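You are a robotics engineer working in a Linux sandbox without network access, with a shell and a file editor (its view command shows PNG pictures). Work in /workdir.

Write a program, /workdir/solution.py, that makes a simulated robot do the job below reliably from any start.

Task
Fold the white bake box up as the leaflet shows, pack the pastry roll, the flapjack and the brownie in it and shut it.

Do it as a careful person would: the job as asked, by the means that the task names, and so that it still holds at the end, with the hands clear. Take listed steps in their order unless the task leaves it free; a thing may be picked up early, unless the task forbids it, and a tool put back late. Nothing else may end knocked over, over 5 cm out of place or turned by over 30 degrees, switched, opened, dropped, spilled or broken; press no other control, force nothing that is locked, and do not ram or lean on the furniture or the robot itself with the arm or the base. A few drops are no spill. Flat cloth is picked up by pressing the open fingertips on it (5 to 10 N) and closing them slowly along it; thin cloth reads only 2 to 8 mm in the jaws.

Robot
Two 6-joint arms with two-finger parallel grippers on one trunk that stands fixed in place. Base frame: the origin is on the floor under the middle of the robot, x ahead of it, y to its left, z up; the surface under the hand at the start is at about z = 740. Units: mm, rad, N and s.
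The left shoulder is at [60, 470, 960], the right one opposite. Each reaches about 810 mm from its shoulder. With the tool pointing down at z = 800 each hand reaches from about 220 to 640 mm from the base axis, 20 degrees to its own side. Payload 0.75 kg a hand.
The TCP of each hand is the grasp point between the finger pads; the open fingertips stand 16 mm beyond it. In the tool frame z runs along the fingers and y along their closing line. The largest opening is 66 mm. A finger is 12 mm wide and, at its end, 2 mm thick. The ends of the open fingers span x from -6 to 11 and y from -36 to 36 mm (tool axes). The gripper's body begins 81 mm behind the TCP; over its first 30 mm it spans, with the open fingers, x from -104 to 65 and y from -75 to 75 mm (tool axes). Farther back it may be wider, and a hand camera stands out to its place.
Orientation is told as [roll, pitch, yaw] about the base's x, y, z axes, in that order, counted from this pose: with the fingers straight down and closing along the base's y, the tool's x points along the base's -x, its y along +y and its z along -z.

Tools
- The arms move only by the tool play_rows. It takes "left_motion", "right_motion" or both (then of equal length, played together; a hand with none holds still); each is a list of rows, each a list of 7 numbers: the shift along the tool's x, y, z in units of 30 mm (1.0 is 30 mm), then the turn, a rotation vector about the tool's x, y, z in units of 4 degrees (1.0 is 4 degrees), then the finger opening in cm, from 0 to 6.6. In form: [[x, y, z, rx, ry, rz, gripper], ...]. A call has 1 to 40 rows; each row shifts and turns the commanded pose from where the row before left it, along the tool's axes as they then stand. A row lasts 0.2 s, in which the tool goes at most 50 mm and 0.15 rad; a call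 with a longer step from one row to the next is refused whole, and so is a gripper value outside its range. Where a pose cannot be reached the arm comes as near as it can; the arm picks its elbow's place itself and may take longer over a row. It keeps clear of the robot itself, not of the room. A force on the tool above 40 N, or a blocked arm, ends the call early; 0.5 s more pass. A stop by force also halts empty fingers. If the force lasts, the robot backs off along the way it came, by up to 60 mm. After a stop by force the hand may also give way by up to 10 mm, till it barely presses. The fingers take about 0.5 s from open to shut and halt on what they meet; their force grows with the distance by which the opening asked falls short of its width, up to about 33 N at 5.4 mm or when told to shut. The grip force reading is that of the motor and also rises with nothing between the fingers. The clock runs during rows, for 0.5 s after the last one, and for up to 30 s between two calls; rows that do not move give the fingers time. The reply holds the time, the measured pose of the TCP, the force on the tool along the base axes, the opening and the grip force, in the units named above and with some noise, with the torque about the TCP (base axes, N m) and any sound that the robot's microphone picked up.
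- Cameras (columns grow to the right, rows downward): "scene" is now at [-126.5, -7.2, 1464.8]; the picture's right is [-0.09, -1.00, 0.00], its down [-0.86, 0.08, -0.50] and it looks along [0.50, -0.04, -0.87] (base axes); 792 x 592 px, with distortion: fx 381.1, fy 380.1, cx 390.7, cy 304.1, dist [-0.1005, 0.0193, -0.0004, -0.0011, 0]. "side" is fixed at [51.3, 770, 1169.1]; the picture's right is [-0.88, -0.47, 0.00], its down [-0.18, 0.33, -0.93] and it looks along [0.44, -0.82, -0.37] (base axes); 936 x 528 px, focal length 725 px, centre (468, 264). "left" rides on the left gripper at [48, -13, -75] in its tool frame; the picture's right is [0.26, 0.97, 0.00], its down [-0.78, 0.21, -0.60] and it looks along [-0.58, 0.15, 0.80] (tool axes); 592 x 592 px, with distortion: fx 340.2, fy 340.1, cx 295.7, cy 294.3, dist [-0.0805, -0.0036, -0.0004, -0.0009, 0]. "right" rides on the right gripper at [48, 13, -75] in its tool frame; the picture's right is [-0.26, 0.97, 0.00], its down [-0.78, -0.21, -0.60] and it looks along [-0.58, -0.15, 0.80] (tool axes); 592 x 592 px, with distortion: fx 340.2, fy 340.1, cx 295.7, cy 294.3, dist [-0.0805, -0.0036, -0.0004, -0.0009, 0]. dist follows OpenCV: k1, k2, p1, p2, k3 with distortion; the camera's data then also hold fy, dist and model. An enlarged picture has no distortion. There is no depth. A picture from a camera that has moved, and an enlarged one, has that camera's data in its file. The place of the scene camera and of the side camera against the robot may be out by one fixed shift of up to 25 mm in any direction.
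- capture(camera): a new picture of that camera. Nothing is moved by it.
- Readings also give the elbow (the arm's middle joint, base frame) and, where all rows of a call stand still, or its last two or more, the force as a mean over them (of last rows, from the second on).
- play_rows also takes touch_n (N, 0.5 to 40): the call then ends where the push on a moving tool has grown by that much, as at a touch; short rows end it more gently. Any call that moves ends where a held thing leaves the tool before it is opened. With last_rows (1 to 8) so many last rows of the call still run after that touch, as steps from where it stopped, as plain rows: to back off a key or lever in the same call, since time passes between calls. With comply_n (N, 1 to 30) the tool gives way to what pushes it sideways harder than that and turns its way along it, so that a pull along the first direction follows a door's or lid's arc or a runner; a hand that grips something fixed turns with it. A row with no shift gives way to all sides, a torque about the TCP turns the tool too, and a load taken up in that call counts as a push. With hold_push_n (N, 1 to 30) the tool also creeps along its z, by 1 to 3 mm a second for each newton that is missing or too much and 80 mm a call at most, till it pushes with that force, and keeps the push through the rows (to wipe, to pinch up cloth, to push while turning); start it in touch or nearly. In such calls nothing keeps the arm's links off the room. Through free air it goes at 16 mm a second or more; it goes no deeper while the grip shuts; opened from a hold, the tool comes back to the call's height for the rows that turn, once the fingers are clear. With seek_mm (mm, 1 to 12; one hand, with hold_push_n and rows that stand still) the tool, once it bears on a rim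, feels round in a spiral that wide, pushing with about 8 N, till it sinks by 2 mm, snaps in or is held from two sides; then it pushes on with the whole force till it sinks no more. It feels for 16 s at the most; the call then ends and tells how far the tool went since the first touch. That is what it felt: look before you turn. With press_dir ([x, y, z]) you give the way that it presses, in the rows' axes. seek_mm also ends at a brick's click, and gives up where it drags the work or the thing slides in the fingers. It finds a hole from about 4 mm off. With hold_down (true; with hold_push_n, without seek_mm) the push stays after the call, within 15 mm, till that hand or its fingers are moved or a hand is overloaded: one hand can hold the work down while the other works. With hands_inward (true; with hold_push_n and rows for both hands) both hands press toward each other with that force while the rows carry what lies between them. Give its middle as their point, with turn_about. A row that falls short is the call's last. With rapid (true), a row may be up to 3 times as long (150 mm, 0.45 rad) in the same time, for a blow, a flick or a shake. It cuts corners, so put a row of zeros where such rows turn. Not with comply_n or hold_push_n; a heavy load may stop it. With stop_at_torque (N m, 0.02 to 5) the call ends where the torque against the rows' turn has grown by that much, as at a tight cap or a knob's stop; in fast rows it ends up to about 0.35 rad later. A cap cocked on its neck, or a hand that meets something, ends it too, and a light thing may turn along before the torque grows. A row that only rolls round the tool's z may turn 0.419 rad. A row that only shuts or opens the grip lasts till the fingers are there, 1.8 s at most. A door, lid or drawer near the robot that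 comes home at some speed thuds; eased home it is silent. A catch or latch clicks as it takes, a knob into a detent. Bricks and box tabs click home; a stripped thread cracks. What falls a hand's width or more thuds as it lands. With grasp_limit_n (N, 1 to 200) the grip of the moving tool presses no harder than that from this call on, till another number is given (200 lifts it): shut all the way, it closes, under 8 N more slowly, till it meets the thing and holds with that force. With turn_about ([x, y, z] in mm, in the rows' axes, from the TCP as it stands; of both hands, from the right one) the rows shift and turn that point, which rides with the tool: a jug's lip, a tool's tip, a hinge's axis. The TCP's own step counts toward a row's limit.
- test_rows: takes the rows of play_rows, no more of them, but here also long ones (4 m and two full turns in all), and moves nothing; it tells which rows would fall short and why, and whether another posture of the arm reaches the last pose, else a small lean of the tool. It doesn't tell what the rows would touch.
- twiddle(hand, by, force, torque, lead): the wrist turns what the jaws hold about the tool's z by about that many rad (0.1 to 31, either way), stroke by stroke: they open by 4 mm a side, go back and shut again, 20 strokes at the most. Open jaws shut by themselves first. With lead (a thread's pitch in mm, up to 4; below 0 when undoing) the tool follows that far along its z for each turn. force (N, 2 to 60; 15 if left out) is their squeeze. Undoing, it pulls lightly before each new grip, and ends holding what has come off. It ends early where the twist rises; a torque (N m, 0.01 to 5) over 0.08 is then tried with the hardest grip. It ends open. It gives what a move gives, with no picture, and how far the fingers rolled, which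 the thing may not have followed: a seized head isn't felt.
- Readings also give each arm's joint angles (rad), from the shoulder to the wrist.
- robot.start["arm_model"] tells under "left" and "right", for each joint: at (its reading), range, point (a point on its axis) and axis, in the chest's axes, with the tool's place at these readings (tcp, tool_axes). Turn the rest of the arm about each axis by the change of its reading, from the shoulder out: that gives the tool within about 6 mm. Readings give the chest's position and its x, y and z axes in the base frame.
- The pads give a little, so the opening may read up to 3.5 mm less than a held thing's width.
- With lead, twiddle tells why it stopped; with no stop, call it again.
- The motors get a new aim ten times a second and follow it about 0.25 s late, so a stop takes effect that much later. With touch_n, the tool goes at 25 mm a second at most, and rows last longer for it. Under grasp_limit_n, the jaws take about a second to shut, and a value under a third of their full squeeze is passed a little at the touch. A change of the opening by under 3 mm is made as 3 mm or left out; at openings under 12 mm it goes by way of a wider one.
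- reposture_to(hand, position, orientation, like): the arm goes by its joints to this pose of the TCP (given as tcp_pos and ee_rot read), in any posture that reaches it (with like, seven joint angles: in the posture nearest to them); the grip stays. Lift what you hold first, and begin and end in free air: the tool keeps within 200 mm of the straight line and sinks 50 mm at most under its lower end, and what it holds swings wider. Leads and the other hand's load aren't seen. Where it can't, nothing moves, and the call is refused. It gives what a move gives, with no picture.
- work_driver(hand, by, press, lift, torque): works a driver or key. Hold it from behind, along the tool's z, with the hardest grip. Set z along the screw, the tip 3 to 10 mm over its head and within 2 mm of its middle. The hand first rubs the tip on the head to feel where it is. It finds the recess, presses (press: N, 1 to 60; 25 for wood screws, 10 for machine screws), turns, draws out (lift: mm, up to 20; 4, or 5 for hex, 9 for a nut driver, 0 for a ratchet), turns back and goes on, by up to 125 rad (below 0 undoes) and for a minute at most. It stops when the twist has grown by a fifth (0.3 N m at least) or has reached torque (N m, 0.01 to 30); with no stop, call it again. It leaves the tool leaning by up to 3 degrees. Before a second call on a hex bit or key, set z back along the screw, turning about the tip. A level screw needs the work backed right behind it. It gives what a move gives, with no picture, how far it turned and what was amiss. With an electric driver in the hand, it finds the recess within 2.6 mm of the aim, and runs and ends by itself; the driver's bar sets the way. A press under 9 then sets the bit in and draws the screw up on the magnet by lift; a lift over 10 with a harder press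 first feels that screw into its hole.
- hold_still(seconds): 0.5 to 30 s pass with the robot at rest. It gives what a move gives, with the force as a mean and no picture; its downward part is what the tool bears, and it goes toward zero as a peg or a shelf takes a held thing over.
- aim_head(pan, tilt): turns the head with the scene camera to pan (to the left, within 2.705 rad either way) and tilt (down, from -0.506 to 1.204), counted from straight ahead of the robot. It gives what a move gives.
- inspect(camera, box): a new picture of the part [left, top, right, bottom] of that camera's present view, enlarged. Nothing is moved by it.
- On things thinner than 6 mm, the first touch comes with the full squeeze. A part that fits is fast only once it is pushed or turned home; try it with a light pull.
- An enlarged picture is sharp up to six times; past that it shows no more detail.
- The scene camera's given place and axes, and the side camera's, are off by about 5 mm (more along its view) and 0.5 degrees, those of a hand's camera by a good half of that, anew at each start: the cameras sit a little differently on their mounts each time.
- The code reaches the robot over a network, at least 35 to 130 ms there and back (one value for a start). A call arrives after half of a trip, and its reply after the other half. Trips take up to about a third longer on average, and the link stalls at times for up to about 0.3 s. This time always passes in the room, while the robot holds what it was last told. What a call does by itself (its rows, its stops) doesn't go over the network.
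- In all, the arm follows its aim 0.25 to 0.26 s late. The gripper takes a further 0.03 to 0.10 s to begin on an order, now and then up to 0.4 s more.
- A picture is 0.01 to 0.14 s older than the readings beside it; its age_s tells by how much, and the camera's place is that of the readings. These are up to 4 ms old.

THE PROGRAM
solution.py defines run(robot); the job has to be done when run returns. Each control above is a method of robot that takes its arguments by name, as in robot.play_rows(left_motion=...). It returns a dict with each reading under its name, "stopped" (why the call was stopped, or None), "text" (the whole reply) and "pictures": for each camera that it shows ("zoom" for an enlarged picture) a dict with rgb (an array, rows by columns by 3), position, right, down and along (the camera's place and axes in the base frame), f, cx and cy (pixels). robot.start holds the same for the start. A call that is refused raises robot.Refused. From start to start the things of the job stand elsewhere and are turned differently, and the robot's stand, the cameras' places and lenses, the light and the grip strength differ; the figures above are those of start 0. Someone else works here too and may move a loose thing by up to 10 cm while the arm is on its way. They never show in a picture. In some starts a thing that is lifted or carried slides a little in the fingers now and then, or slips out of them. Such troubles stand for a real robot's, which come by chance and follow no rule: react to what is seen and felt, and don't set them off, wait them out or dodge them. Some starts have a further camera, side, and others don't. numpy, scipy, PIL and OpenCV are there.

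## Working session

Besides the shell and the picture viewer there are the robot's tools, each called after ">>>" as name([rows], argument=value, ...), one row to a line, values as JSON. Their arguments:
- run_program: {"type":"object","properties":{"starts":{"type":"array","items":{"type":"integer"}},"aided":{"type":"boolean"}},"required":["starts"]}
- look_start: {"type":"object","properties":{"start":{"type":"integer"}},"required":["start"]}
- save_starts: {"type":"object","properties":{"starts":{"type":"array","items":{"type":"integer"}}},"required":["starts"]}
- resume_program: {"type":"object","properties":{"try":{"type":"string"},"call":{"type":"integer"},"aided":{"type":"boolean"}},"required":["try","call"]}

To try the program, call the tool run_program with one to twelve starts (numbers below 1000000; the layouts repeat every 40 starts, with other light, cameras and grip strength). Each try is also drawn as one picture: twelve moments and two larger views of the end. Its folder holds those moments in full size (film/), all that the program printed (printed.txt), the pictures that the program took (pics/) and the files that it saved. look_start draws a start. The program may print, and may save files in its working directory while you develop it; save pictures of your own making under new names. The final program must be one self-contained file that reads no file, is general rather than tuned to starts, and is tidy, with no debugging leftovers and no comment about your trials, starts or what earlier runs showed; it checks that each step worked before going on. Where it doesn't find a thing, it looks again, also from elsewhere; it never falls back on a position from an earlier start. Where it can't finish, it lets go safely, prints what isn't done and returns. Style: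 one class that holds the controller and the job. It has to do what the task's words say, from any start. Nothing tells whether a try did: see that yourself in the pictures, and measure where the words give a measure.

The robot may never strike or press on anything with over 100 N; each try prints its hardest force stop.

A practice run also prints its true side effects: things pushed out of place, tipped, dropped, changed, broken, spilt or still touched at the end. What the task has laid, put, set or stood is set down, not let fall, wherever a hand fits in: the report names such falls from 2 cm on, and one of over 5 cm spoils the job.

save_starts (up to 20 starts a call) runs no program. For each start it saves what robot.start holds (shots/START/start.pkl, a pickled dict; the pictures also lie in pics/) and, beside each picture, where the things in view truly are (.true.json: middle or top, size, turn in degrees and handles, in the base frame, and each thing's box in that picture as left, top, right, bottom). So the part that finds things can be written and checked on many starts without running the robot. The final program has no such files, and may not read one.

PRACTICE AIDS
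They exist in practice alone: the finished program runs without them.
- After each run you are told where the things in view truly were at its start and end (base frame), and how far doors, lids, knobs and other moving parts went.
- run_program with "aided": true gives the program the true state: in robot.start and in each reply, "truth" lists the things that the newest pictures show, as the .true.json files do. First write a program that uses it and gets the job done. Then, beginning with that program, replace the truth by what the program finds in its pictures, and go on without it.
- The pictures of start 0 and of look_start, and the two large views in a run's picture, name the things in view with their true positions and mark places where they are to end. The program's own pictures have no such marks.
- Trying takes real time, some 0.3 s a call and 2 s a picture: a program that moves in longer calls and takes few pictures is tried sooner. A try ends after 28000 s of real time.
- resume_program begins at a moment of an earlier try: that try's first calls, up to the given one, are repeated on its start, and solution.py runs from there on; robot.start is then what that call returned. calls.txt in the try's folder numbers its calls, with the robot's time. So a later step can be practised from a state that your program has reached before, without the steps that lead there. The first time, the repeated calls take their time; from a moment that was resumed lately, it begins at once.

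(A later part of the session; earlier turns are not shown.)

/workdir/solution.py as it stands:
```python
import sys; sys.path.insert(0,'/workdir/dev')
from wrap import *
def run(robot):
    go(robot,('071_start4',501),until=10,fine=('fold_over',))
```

```bash
cd /workdir; ls; wc -l src/*.py; cat go.sh build.sh; cat src/p1.py
```

```text
build.sh
dev
geo.py
go.sh
gx.sh
lg
pics
rect.py
runs
shots
solution.py
src
start0
v
  573 src/p1.py
  476 src/p2.py
  589 src/p3.py
 1638 total
#!/bin/sh
# go.sh [args of go]: dev solution
cd /workdir; ./build.sh >/dev/null || exit 1
python dev/dry.py || exit 1
printf "import sys; sys.path.insert(0,'/workdir/dev')\nfrom wrap import *\ndef run(robot):\n    go(robot$1)\n" > solution.py
#!/bin/sh
cd /workdir; cat src/p1.py src/p2.py src/p3.py > dev/final.py; python -c "import sys; sys.path.insert(0,'dev'); import final" && wc -l dev/final.py
"""Folds the bake box as the leaflet shows, packs the three bakes in it and shuts it.

Lengths are in mm, forces in N and the angles of hinges and hands in degrees. The box's own frame has its origin
on the table under the middle of the base, +y towards the front wall and +x towards the left side wall. Card springs
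back to about 0.58 of the angle it was held at, so each crease is bent well past the angle it is to keep.
"""
import itertools
import re

import cv2
import numpy as np
from scipy.optimize import least_squares, minimize
from scipy.spatial.transform import Rotation

LEFT, RIGHT = HANDS = ('left', 'right')
SIDE = {LEFT: -1, RIGHT: 1}
SHOULDER = {LEFT: np.array([60., 470, 960]), RIGHT: np.array([60., -470, 960])}
REST = {LEFT: np.array([320., 500, 950]), RIGHT: np.array([300., -560, 950])}
UPPER, CRANK, FORE, HAND = np.hypot(300, 60), np.arctan2(60, 300), 300., 200.
Q_MIN = np.array([-3.05, -1.81, 0.26, -3.05, -1.83, -3.05])
Q_MAX = np.array([3.05, 1.22, 3.10, 3.05, 2.19, 3.05])
STIFFNESS = np.array([200., 130, 160, 60, 100, 40])
DOWN = np.diag([-1., 1, -1])
FLANGE = np.array([[0, 0, 1.], [0, 1, 0], [-1, 0, 0]])
TIP = np.array([3.8, 0, 16.3])
HAND_CORNERS = np.array([(x, y, -97) for x, y in ((-108, 0), (61, 0), (0, 75), (0, -75))] + [(0, 0, 0), (0, 0, -216)])
EX, EY, EZ = np.eye(3)
ZERO = np.zeros(3)
TABLE, CARD, KEPT_SHARE = 740., 3., 0.58

# Places (x, y, yaw) of the box at which the arms reach what they need, clear of the tray and the leaflet.
FOR_WALLS = (390, -235, 0)
FOR_LOCKING = (368, -122, 0)
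FOR_NEAR_WING = (388, -150, 0)
FOR_FAR_WING = (382, -135, -8)
FOR_FLAP = (372, -135, -8)
FOR_PACKING = (360, -135, 20)

# Views for the hands' calibration: fingertips from the middle of the blank, then spin, lean and way of the lean.
VIEWS = {
    RIGHT: [(-60, 20, 190, 0, 0, 0), (-70, 20, 130, 0, 30, -110), (-30, 0, 140, 90, 25, -150),
            (-40, 90, 120, 45, 35, 160), (-20, 60, 150, -60, 30, -150), (-60, 80, 100, 20, 20, -60)],
    LEFT: [(20, 310, 160, -130, 45, 50), (50, 210, 150, -130, 35, 100), (-110, 330, 190, -150, 45, 140),
           (-60, 270, 90, 40, 45, 100), (10, 200, 90, 30, 40, 80), (-110, 140, 130, 20, 45, 150)],
}

# Name: length, width, height, squareness, colour (log red/green and red/blue against the card's), lane in the box.
BAKES = {
    'pastry roll': (100, 40, 28, 4, (0.24, 0.75), -40),
    'flapjack': (85, 38, 22, 14, (0.28, 0.93), 40),
    'brownie': (52, 48, 24, 14, (0.37, 0.61), 0),
}
WOOD = np.array([0.18, 0.47])


def mirrored(half):
    return half + [(-x, y) for x, y in half[::-1]]


def blank_panels():
    """Name: parent, a point of the hinge, the way from the hinge to the free end, outline; all lying flat."""
    panels = {
        'base': (None, (0, 0), (0, 1), mirrored([(91.5, 74), (91.5, -74)])),
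        'front': ('base', (0, 74), (0, 1), mirrored([(92.4, 125.2), (92.4, 74)])),
        'top': ('front', (0, 125.2), (0, 1), mirrored([(88.6, 131.9), (88.6, 125.2)])),
        'inner': ('top', (0, 131.9), (0, 1), mirrored([(85.5, 180), (88.4, 131.9)])),
        'back': ('base', (0, -74), (0, -1), mirrored([(91.4, -74), (91.4, -125)])),
        'lid': ('back', (0, -125), (0, -1), mirrored([(87, -125), (87, -263.2)])),
        'flap': ('lid', (0, -263.2), (0, -1), mirrored([(82, -263.2), (70.5, -305.5)])),
    }
    for s, side in ((1, 'left'), (-1, 'right')):
        for name, parent, at, way, shape in (
                ('side', 'base', (91.5, 0), (1, 0), [(91.5, 72), (142, 72), (142, -72), (91.5, -72)]),
                ('front ear', side + ' side', (118, 70.7), (0, 1),
                 [(94.6, 70.7), (94.6, 129.5), (130.5, 129.5), (140, 110.5), (140, 70.7)]),
                ('back ear', side + ' side', (118, -70.7), (0, -1),
                 [(140, -70.7), (140, -110.5), (130.5, -129.5), (94.6, -129.5), (94.6, -70.7)]),
                ('wing', 'lid', (86.8, -210), (1, 0),
                 [(86.8, -132), (97, -134), (110, -146), (122, -163), (129.5, -179), (129.5, -239.5), (86.8, -255)])):
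            panels[f'{side} {name}'] = (parent, (s * at[0], at[1]), (s * way[0], way[1]),
                                        [(s * x, y) for x, y in shape][::s])
    return panels


PANELS = blank_panels()
HINGES = list(PANELS)[1:]
SIDES = ('right side', 'left side')
INDEX = {name: i for i, name in enumerate(PANELS)}


# ---------------------------------------------------------------- geometry and kinematics

def sin(degrees):
    return np.sin(np.radians(degrees))


def cos(degrees):
    return np.cos(np.radians(degrees))


def bearing(v):
    return np.degrees(np.arctan2(v[1], v[0]))


def wrap(degrees, period=360):
    return (degrees + period / 2) % period - period / 2


def rx(degrees):
    c, s = cos(degrees), sin(degrees)
    return np.array([[1, 0, 0], [0, c, -s], [0, s, c]])


def ry(degrees):
    c, s = cos(degrees), sin(degrees)
    return np.array([[c, 0, s], [0, 1, 0], [-s, 0, c]])


def rz(degrees):
    c, s = cos(degrees), sin(degrees)
    return np.array([[c, -s, 0], [s, c, 0], [0, 0, 1]])


def rotvec(m):
    return Rotation.from_matrix(m).as_rotvec()


def rotmat(v):
    return Rotation.from_rotvec(v).as_matrix()


def unit(v):
    v = np.asarray(v, float)
    return v / (np.linalg.norm(v, axis=-1, keepdims=True) + 1e-12)


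def tilted(spin, lean=0, way=0):
    """Tool axes: fingers down and turned by spin, then the wrist leant over towards the bearing 'way'."""
    return rz(way) @ ry(lean) @ rz(spin - way) @ DOWN


def chain(hand, q):
    """The TCP, the tool's axes, and a point and the axis of each joint."""
    s, base, a = SIDE[hand], SHOULDER[hand], np.degrees(q)
    heading = rz(s * a[0])
    elbow = base + heading @ ry(a[1] + np.degrees(CRANK))[:, 2] * UPPER
    fore = heading @ ry(a[1] + a[2] - 90)
    wrist = elbow + fore[:, 0] * FORE
    rolled = fore @ rx(s * a[3])
    bent = rolled @ ry(a[4])
    tool = bent @ rx(s * a[5]) @ FLANGE
    points = np.array([base, base, elbow, wrist, wrist, wrist])
    axes = np.array([s * EZ, heading[:, 1], heading[:, 1], s * fore[:, 0], rolled[:, 1], s * bent[:, 0]])
    return wrist + tool[:, 2] * HAND, tool, points, axes


def fk(hand, q):
    return chain(hand, q)[:2]


def ik(hand, p, tool, near=None):
    s = SIDE[hand]
    w = p - tool[:, 2] * HAND - SHOULDER[hand]
    heading, r, d = np.arctan2(w[1], w[0]), np.hypot(w[0], w[1]), np.linalg.norm(w)
    if not 60 < d < UPPER + FORE - 0.3:
        return None
    a = np.arctan2(r, w[2]) - np.arccos((UPPER ** 2 + d * d - FORE ** 2) / (2 * UPPER * d))
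    f = np.arctan2(UPPER * np.cos(a) - w[2], r - UPPER * np.sin(a))
    m = (rz(np.degrees(heading)) @ ry(np.degrees(f))).T @ tool @ FLANGE.T
    q = np.array([s * heading, a - CRANK, f - a + CRANK + np.pi / 2, s * np.arctan2(m[1, 0], -m[2, 0]),
                  np.arccos(np.clip(m[0, 0], -1, 1)), s * np.arctan2(m[0, 1], m[0, 2])])
    flipped = q * [1, 1, 1, 1, -1, 1] + [0, 0, 0, np.pi, 0, np.pi]
    if near is None:
        return q if abs(q[3]) < 2.4 else wrap(flipped, 2 * np.pi)
    return min((near + wrap(x - near, 2 * np.pi) for x in (q, flipped)), key=lambda x: np.abs(x - near).sum())


def gravity(hand, q):
    _, tool, points, axes = chain(hand, q)
    base, elbow, wrist = points[0], points[2], points[3]
    torque = np.zeros(6)
    for mass, centre, last in ((0.8, base + 0.6 * (elbow - base), 2), (0.9, elbow + 0.6 * (wrist - elbow), 3),
                               (0.65, wrist + tool @ [-10, 0, 85], 6)):
        arm = (centre - points[:last]) / 1000
        torque[:last] += 9.81 * mass * (axes[:last, 1] * arm[:, 0] - axes[:last, 0] * arm[:, 1])
    return torque


def frames(state):
    """For a state (x, y, yaw, hinge angles): rotation and shift of each panel's middle plane from the flat blank."""
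    spins, shifts = [rz(state[2])], [np.array([state[0], state[1], TABLE + CARD / 2])]
    for name, angle in zip(HINGES, state[3:]):
        parent, at, way, _ = PANELS[name]
        at, k = np.array([*at, 0.]), INDEX[parent]
        fold = rx(angle * way[1]) if way[1] else ry(-angle * way[0])
        spins.append(spins[k] @ fold)
        shifts.append(shifts[k] + spins[k] @ (at - fold @ at))
    return np.array(spins), np.array(shifts)


def panel_corners(state):
    return [np.c_[shape, np.zeros(len(shape))] @ spin.T + shift
            for spin, shift, (*_, shape) in zip(*frames(state), PANELS.values())]


def first_hit(spins, shifts, eye, points, skip=-1):
    """For rays from the eye through the points: how far along (1 at the point) they first meet a panel, and which."""
    hits = np.full((len(PANELS), len(points)), np.inf)
    for k, (*_, shape) in enumerate(PANELS.values()):
        start, rays = (eye - shifts[k]) @ spins[k], (points - eye) @ spins[k]
        t = -start[2] / (rays[:, 2] + 1e-9)
        hit, inside = start[:2] + t[:, None] * rays[:, :2], (t > 0) & (skip != k)
        for a, b in zip(np.array(shape, float), np.roll(shape, -1, 0)):
            inside &= (hit - a) @ unit([a[1] - b[1], b[0] - a[0]]) < 1
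        hits[k, inside] = t[inside]
    return hits.min(0), np.where(np.isinf(hits.min(0)), -1, hits.argmin(0))


def edge_table(step=5):
    """Points along the panels' edges: place, tangent, panel, whether cut rather than creased, whether of a slot."""
    rows = []
    loops = [(name, shape) for name, (*_, shape) in PANELS.items()]
    loops += [('base', [(x - 18, 65.5), (x + 18, 65.5), (x + 18, 70.2), (x - 18, 70.2)]) for x in (-50, 50)]
    for number, (name, shape) in enumerate(loops):
        slot = number >= len(PANELS)
        creases = [] if slot else [p for n, p in PANELS.items() if name in (n, p[0]) and p[0]]
        for a, b in zip(np.array(shape, float), np.roll(shape, -1, 0)):
            length = np.linalg.norm(b - a)
            for u in np.linspace(3, length - 3, int(length / step)) / length if length > 10 else ():
                p = a + u * (b - a)
                cut = all(abs((p - at) @ np.array(way)) > 1.5 for _, at, way, _ in creases)
                if name == 'inner' and p[1] > 179 and 30 < abs(p[0]) < 70:
                    p = p + [0, 3] if 36 < abs(p[0]) < 64 else None
                if p is not None:
                    rows.append([*p, 0, *((b - a) / length), 0, INDEX[name], cut, slot])
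    rows = np.array(rows)
    return rows[:, :3], rows[:, 3:6], rows[:, 6].astype(int), rows[:, 7] > 0, rows[:, 8] > 0


EDGE_AT, EDGE_ALONG, EDGE_PANEL, EDGE_CUT, EDGE_SLOT = edge_table()
FLAT = np.zeros(3 + len(HINGES))
ON_OUTLINE = first_hit(*frames(FLAT), 1e5 * EZ, EDGE_AT + 8 * np.cross(EZ, EDGE_ALONG) + TABLE * EZ)[1] < 0


# ---------------------------------------------------------------- vision

def project(pic, points, eye, axes):
    d = (points - eye) @ axes
    z = np.maximum(d[..., 2], 1.)
    x, y = d[..., 0] / z, d[..., 1] / z
    if 'dist' in pic:
        k1, k2, p1, p2, k3 = pic['dist']
        r = np.minimum(x * x + y * y, 2.5)
        s = 1 + k1 * r + k2 * r * r + k3 * r ** 3
        x, y = x * s + 2 * p1 * x * y + p2 * (r + 2 * x * x), y * s + p1 * (r + 2 * y * y) + 2 * p2 * x * y
    return np.stack([pic['cx'] + pic['f'] * x, pic['cy'] + pic.get('fy', pic['f']) * y], -1)


def in_view(pic, cam, points):
    uv, sight = project(pic, points, *cam), unit(points - cam[0])
    return (uv > 5).all(-1) & (uv < np.array(pic['rgb'].shape[1::-1]) - 6).all(-1) & (sight @ cam[1][:, 2] > 0.55)


def told_pose(pic):
    return np.array(pic['position'], float), np.stack([pic['right'], pic['down'], pic['along']], 1).astype(float)


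def mount(hand, error=np.zeros(6)):
    """Place and axes of a hand's camera in the tool's frame."""
    s = SIDE[hand]
    axes = np.array([[-0.2568 * s, -0.7752, -0.5772], [0.9665, -0.206 * s, -0.1534 * s], [0, -0.5973, 0.802]])
    return np.array([47.85, 12.3 * s, -74.6]) + error[:3], rotmat(error[3:]) @ rotmat(rotvec(axes))


def prepare(pic):
    """Adds to a picture how white each pixel is, and where no dark body (an arm, a finger) hides the view."""
    rgb = pic['smooth'] = cv2.GaussianBlur(pic['rgb'].astype(np.float32), (0, 0), 0.7)
    level = np.percentile(rgb[..., 2], 98)
    dark = cv2.morphologyEx((rgb[..., 0] < 0.36 * level).astype(np.uint8), cv2.MORPH_OPEN, np.ones((9, 9)))
    pic['white'] = (rgb[..., 2] - 0.6 * rgb[..., 0]) / level
    pic['clear'] = 1 - cv2.dilate(dark, np.ones((9, 9))).astype(np.float32)
    return pic


def sample(image, uv):
    grid = uv.astype(np.float32).reshape(-1, *uv.shape[-2:])
    found = cv2.remap(image, grid[..., 0], grid[..., 1], cv2.INTER_LINEAR, borderMode=cv2.BORDER_REPLICATE)
    return found.reshape(uv.shape[:-1] + image.shape[2:])


def tints(rgb):
    return np.log((rgb[..., :1] + 3) / (rgb[..., 1:] + 3))


def image_normals(pic, cam, points, tangents, outward):
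    uv = project(pic, points, *cam)
    normal = unit((project(pic, points + 0.1 * tangents, *cam) - uv)[:, ::-1] * [1, -1])
    normal *= np.where(((project(pic, points + 0.1 * outward, *cam) - uv) * normal).sum(1) < 0, -1, 1)[:, None]
    return uv, normal


def peak(score, steps):
    rows = np.arange(len(score))
    k = np.clip(score.argmax(1), 1, score.shape[1] - 2)
    a, b, c = score[rows, k - 1], score[rows, k], score[rows, k + 1]
    shift = np.clip(0.5 * (a - c) / np.minimum(a - 2 * b + c, -1e-6), -0.5, 0.5)
    return steps[k] + shift * (steps[1] - steps[0]), b


def placed(points, box):
    return np.asarray(points, float) @ rz(box[2]).T + [box[0], box[1], TABLE]


def match_outline(pic, cam, state):
    """Edge points of the panels lying flat that agree with one camera pose near the given one, or None."""
    flat = ON_OUTLINE & (frames(state)[0][EDGE_PANEL, 2, 2] > cos(3))
    points, along = EDGE_AT[flat] + CARD * EZ, EDGE_ALONG[flat] @ rz(state[2]).T
    places = placed(points, state)
    for reach in (40, 25, 12, 6, 3):
        uv, normal = image_normals(pic, cam, places, along, np.cross(EZ, along))
        steps = np.arange(-reach - 6, reach + 6.01, 0.5)
        rgb = sample(pic['smooth'], uv[:, None] + normal[:, None] * steps[:, None])
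        blue, tint = rgb[..., 2], (rgb[..., 0] - rgb[..., 2]) / (rgb[..., 0] + rgb[..., 2] + 10)
        shift, strength = peak((blue[:, 10:-14] - blue[:, 14:-10]) * (tint[:, 24:] - tint[:, 6:-18] > 0.1),
                               steps[12:-12])
        found, good = uv + normal * shift[:, None], (strength > 8) & in_view(pic, cam, places)
        if good.sum() < 25:
            return None
        centre = places[good].mean(0)

        def moved(x):
            spin = rotmat(x[3:] / 200)
            return centre + spin @ (cam[0] - centre) + x[:3], spin @ cam[1]

        fit = least_squares(lambda x: np.r_[((project(pic, places, *moved(x)) - found) * normal).sum(1) * good,
                                            x * 0.01 * reach], np.zeros(6), loss='cauchy', f_scale=reach / 6)
        cam = moved(fit.x)
    agree = good & (np.abs(fit.fun[:-6]) < 0.8)
    if agree.sum() < max(40, 0.7 * good.sum()):
        return None
    card, wood = (np.median(tints(sample(pic['smooth'], (found + normal * d)[agree])), 0) for d in (-7, 14))
    return dict(pic=pic, points=points[agree], found=found[agree], normal=normal[agree], tints=(card, wood))


def match_fingers(hand, pics):
    """Edge points of the open fingers in the pictures of their hand's camera."""
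    rows = []
    for s in (1, -1):
        y = s * pics[0]['opening'] / 2
        for a, b, outward, count in (([-1.07, y, 16.36], [8.61, y, 16.36], EZ, 6),
                                     ([-1.07, y, 16.36], [-15.07, y + s * 3.76, -23.64], -EX, 12),
                                     ([8.61, y + s * 2.66, 16.36], [13.81, y + s * 12.88, -8.64], [0, s, 0.4], 10)):
            along = unit(np.subtract(b, a))
            rows += [(p, along, outward) for p in np.linspace(a + 1.5 * along, b - 1.5 * along, count)]
    points, tangents, outward = np.array(rows, float).transpose(1, 0, 2)
    grey = np.max([p['smooth'].mean(2) for p in pics], 0)
    grey = np.minimum(grey, 2 * np.percentile(grey, 10) + 60)
    pic, (eye, axes), error = pics[0], mount(hand), np.zeros(3)
    for reach in (30, 18, 8, 4, 3):
        uv, normal = image_normals(pic, (eye + error, axes), points, tangents, outward)
        steps = np.arange(-reach - 1, reach + 1.01, 0.25)
        line = sample(grey, uv[:, None] + normal[:, None] * steps[:, None])
        shift, strength = peak(line[:, 8:] - line[:, :-8], steps[4:-4])
        found, good = uv + normal * shift[:, None], strength > 12
        fit = least_squares(lambda x: np.r_[((project(pic, points, eye + x, axes) - found) * normal).sum(1) * good,
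                                            x * 0.03 * reach], error, loss='cauchy', f_scale=reach / 6)
        error = fit.x
    good &= np.abs(fit.fun[:-3]) < 1.2
    return dict(pic=pic, points=points[good], found=found[good], normal=normal[good])


def edge_points(spins, shifts, which, face):
    k = EDGE_PANEL[which]
    return np.einsum('nij,nj->ni', spins[k], EDGE_AT[which] + face[:, None] * EZ * CARD / 2) + shifts[k]


def visible_edges(pic, cam, spins, shifts):
    """Edge points at which white card is seen to end: numbers, faces, pixels and picture normals out of the white.

    An outer face is brightest when turned up, grey when upright and brown, like the table, when turned down.
    """
    every, k = np.arange(len(EDGE_AT)), EDGE_PANEL
    faces = np.sign(((cam[0] - shifts) * spins[:, :, 2]).sum(1))
    up = faces * spins[:, 2, 2]
    white, bright = up > np.where(faces > 0, -0.3, -0.08), np.r_[up > np.where(faces > 0, -0.3, 0.4), False]
    face, normal = faces[k], spins[k, :, 2]
    points = edge_points(spins, shifts, every, face)
    along = np.einsum('nij,nj->ni', spins[k], EDGE_ALONG)
    outward, back = np.cross(normal, along), -face[:, None] * normal * CARD
    uv, across = image_normals(pic, cam, points, along, outward)
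    rim = ((project(pic, points + back, *cam) - uv) * across).sum(1)
    breadth = ((uv - project(pic, points - 8 * outward, *cam)) * across).sum(1)
    beside = points + 3.5 * outward + back * np.where(rim > 0, 1, 0.5)[:, None]
    (depth, behind), distance = first_hit(spins, shifts, cam[0], beside, k), np.linalg.norm(points - cam[0], axis=1)
    outline = (~bright[k] | (breadth < 2)) & EDGE_CUT & bright[behind] & (np.abs(rim) + breadth > 2)
    outline &= (depth - 1) * distance > 12
    ends = (EDGE_CUT & (rim > 1.2) & (outward[:, 2] > -0.5)) | ((behind < 0) & (bright[k] | (outward[:, 2] > 0.5)))
    good = outline | (white[k] & (breadth > 2) & (ends | EDGE_SLOT | ((k == INDEX['lid']) & (up[k] > 0.9) & (face < 0))))
    good &= (1 - first_hit(spins, shifts, cam[0], points - 3 * outward, k)[0]) * distance < 1
    good &= in_view(pic, cam, points)
    face, across = np.where(outline & (rim > 0), -face, face), np.where(outline[:, None], -across, across)
    return every[good], face[good], project(pic, edge_points(spins, shifts, every, face), *cam)[good], across[good]


def edge_profile(pic, uv, across, reach):
    """How much like the end of a white face the picture looks at each half pixel along the normals."""
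    if not len(uv):
        return np.zeros((0, int(4 * reach) + 1))
    line = uv[:, None] + across[:, None] * np.arange(-reach - 1.5, reach + 1.51, 0.5)[:, None]
    white = sample(pic['white'], line)
    return (white[:, :-6] - white[:, 6:]) * sample(pic['clear'], line)[:, 3:-3] / 0.3


def edge_marks(view, state, panels=PANELS):
    """For each edge point of these panels that should show in a view, how clearly it does (0 to 1)."""
    which, _, uv, across = visible_edges(*view, *frames(state))
    keep = np.isin(EDGE_PANEL[which], [INDEX[name] for name in panels])
    if keep.any():
        keep &= sample(view[0]['clear'], uv) > 0.5
    return np.clip(edge_profile(view[0], uv[keep], across[keep], 2.5).max(1) / 0.5, 0, 1)


def fit_box(views, state, spread):
    """Fits a state of the box, known to within the spread, to views (picture, camera pose)."""
    free = np.flatnonzero(spread > 0)
    slack = [[1.5, 1.5, 1, 0.004, 0.004, 0.004 * (len(views) > 1)]] + [[0, 0, 1, 0.006, 0.006, 0]] * (len(views) - 1)
    scale = np.r_[spread[free], np.ravel(slack)]
    y, cover = np.zeros(len(scale)), np.eye(len(scale))

    def unpack(y):
        now, cams = state.copy(), []
        now[free] += (y * scale)[:len(free)]
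        for (_, (eye, axes)), nudge in zip(views, (y * scale)[len(free):].reshape(-1, 6)):
            spot, spin = eye + axes[:, 2] * (TABLE - eye[2]) / min(axes[2, 2], -0.5), rotmat(nudge[3:])
            cams.append((spot + spin @ (eye - spot) + nudge[:3], spin @ axes))
        return now, frames(now), cams

    def offsets(y, seen):
        _, panels, cams = unpack(y)
        return np.concatenate([((project(pic, edge_points(*panels, which, face), *cam) - uv) * across).sum(1)
                               for (pic, _), cam, (which, face, uv, across) in zip(views, cams, seen)])

    for _ in range(7):
        _, panels, cams = unpack(y)
        seen = [visible_edges(pic, cam, *panels) for (pic, _), cam in zip(views, cams)]
        if sum(len(s[0]) for s in seen) < 10:
            break
        slope = np.stack([offsets(y + 1e-3 * e, seen) for e in np.eye(len(y))], 1) / 1e-3
        doubt = np.sqrt(np.einsum('ni,ij,nj->n', slope, cover, slope) + 1.5)
        reach = int(min(2.5 * doubt.max(), 70)) + 2
        steps = np.arange(-reach, reach + 0.01, 0.5)
        score = np.vstack([edge_profile(pic, uv, across, reach) for (pic, _), (*_, uv, across) in zip(views, seen)])
        crest = (score >= np.roll(score, 1, 1)) & (score >= np.roll(score, -1, 1))
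        best = (np.clip(score, 0, 0.6) * crest * np.exp(-0.25 * (steps / doubt[:, None]) ** 2)).argmax(1)
        found, strength = peak(np.where(np.abs(np.arange(len(steps)) - best[:, None]) < 2, score, -1), steps)
        trust = np.clip(strength / 0.3 - 0.5, 0, 1) * (np.abs(found) < 2.5 * doubt + 1)
        move = np.zeros(len(y))
        for width in (1, 0.5, 0.25, 0.25):
            noise = np.hypot(width * doubt, 0.8)
            weight = trust / (1 + ((found - slope @ move) / noise) ** 2) ** 2 / (noise ** 2 * 6)
            known = slope.T @ (slope * weight[:, None]) + np.eye(len(y))
            move = np.linalg.solve(known, slope.T @ (weight * found) - y)
        y, cover = y + move, np.linalg.inv(known) + cover * 0.3
    now, _, cams = unpack(y)
    return now, [(pic, cam) for (pic, _), cam in zip(views, cams)]


def table_grid(cell, z):
    xs, ys = np.arange(100, 850, cell), np.arange(-800, 600, cell)
    return np.stack([*np.meshgrid(xs, ys, indexing='ij'), np.full((len(xs), len(ys)), z)], -1)


def stamp(polygons, cell, half):
    """A picture, on the table's grid, of polygons given about its middle."""
    image = np.zeros((2 * half + 1, 2 * half + 1), np.uint8)
    for polygon in polygons:
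        cv2.fillPoly(image, [np.round((polygon[:, 1::-1] / cell + half) * 8).astype(np.int32)], 1, shift=3)
    return image


def search_box(view, state, yaws, cell=4.):
    """Coarse search for the box's outline against the table: likely places (x, y, yaw), best first."""
    pic, (eye, _) = view
    grid, half, found = table_grid(cell, TABLE), int(360 / cell), []
    uv = project(pic, grid, *view[1])
    known, tint = in_view(*view, grid) & (sample(pic['clear'], uv) > 0.5), tints(sample(pic['smooth'], uv))[..., 1]
    near = known & (np.abs(grid[..., 0] - 420) < 200) & (np.abs(grid[..., 1] + 200) < 450)
    if near.sum() < 500:
        return []
    card, wood = np.percentile(tint[near], [8, 70])
    evidence = np.clip((card + wood - 2 * tint) / (wood - card + 1e-6) * 2, -1, 1) * known
    evidence = np.pad(evidence.astype(np.float32), half)
    for yaw in yaws:
        rays = [corners - eye for corners in panel_corners(np.r_[state[:2], yaw, state[3:]])]
        shape = stamp([(eye + r * (TABLE - eye[2]) / r[:, 2:])[:, :2] - state[:2] for r in rays], cell, half)
        ring = np.ones((9, 9))
        pattern = 2.3 * shape - cv2.dilate(shape, ring) - cv2.erode(shape, ring)
        match = cv2.matchTemplate(evidence, pattern.astype(np.float32), cv2.TM_CCORR)
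        best = np.unravel_index(match.argmax(), match.shape)
        found.append((match[best], (*grid[best][:2], yaw)))
    return [place for _, place in sorted(found, reverse=True)]


def bake_shape(name):
    *size, power = BAKES[name][:4]
    ways = np.array([(cos(b) * cos(a), cos(b) * sin(a), sin(b))
                     for a in range(0, 360, 15) for b in (-60, -35, -15, 0, 15, 35, 60)])
    return (ways / (np.abs(ways) ** power).sum(1, keepdims=True) ** (1 / power) + EZ) * size / 2 + 3.5 * EZ


def likeness(pic, name, uv):
    """From 1 where a picture has this bake's colour to -1 where it has another; 0 where an arm is in the way."""
    tint = sample(pic['tints'], uv)
    own, wood = (np.linalg.norm((tint - colour) * [3, 1], axis=-1) for colour in (BAKES[name][4], WOOD))
    return np.clip((np.minimum(wood, 0.36) - own) / 0.1, -1, 1) * sample(pic['unhidden'], uv)


def fit_bake(view, name, start, spread):
    """Fits a bake's outline to the patch of its colour: its place (x, y, yaw), a mark of up to 3 and its tint."""
    (pic, cam), shape = view, bake_shape(name)
    scale = pic['f'] / np.linalg.norm(placed(15 * EZ, start) - cam[0])

    def outline(place):
        hull = cv2.convexHull(project(pic, placed(shape, place), *cam).astype(np.float32))[:, 0]
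        hull = np.vstack([hull, hull[:1]])
        run = np.r_[0, np.cumsum(np.linalg.norm(np.diff(hull, axis=0), axis=1))]
        rim = np.stack([np.interp(np.linspace(0, run[-1], 72, endpoint=False), run, c) for c in hull.T], 1)
        outward = unit(np.roll(rim, -1, 0) - np.roll(rim, 1, 0))[:, ::-1] * [scale, -scale]
        inside = [rim.mean(0) + share * (rim - rim.mean(0)) for share in (0.25, 0.55)]
        return np.array(inside + [rim + d * outward for d in (-4, -1.5, 1.5, 4)])

    def mark(place):
        lines = outline(place)
        seen = (lines > 0).all(-1) & (lines < pic['rgb'].shape[1::-1]).all(-1)
        return (likeness(pic, name, lines) * seen).mean(1) @ [0.5, 0.5, 0.5, 0.5, -0.5, -0.5]

    spread = np.array([spread, spread, 1.5 * spread])
    fit = minimize(lambda x: 0.02 * x @ x - mark(start + x * spread), np.zeros(3), method='Nelder-Mead',
                   options=dict(initial_simplex=np.vstack([ZERO, np.eye(3)]) - 0.25, xatol=0.03, fatol=0.003))
    place = start + fit.x * spread
    return place, mark(place), np.median(sample(pic['tints'], outline(place)[:2]).reshape(-1, 2), 0)


def search_bakes(view, cell=3.):
    """The places (x, y, yaw) of the bakes that show in a view, by name."""
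    pic, cam = view
    grid, half, options = table_grid(cell, TABLE + 17), int(75 / cell), []
    for name, (length, width, _, _, colour, _) in BAKES.items():
        alike = np.pad(likeness(pic, name, project(pic, grid, *cam)) * in_view(*view, grid), half).astype(np.float32)
        corners = np.array([(1, 1, 0), (1, -1, 0), (-1, -1, 0), (-1, 1, 0)]) * [length + 4, width + 4, 0] / 2
        yaws, matches = np.arange(0, 180, 10), []
        for yaw in yaws:
            shape = stamp([corners @ rz(yaw).T], cell, half)
            pattern = 1.6 * shape - 0.6 * cv2.dilate(shape, np.ones((7, 7)))
            matches.append(cv2.matchTemplate(alike, pattern.astype(np.float32), cv2.TM_CCORR))
        best, fits = np.max(matches, 0), [(None, 0.)]
        for _ in range(4):
            at = np.unravel_index(best.argmax(), best.shape)
            best[np.linalg.norm(grid - grid[at], axis=-1) < 35] = -np.inf
            place, mark, tint = fit_bake(view, name, np.r_[grid[at][:2], yaws[np.argmax([m[at] for m in matches])]], 8)
            if mark > 1.3:
                fits.append((place, mark - min(np.linalg.norm((tint - colour) * [6, 2]), 1.5) - 0.7))
        options.append(fits)

    def merit(choice):
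        spots = [place[:2] for place, _ in choice if place is not None]
        apart = all(np.linalg.norm(a - b) > 30 for a, b in itertools.combinations(spots, 2))
        return sum(mark for _, mark in choice) if apart else -1

    choice = max(itertools.product(*options), key=merit)
    return {name: place for name, (place, _) in zip(BAKES, choice) if place is not None}
```

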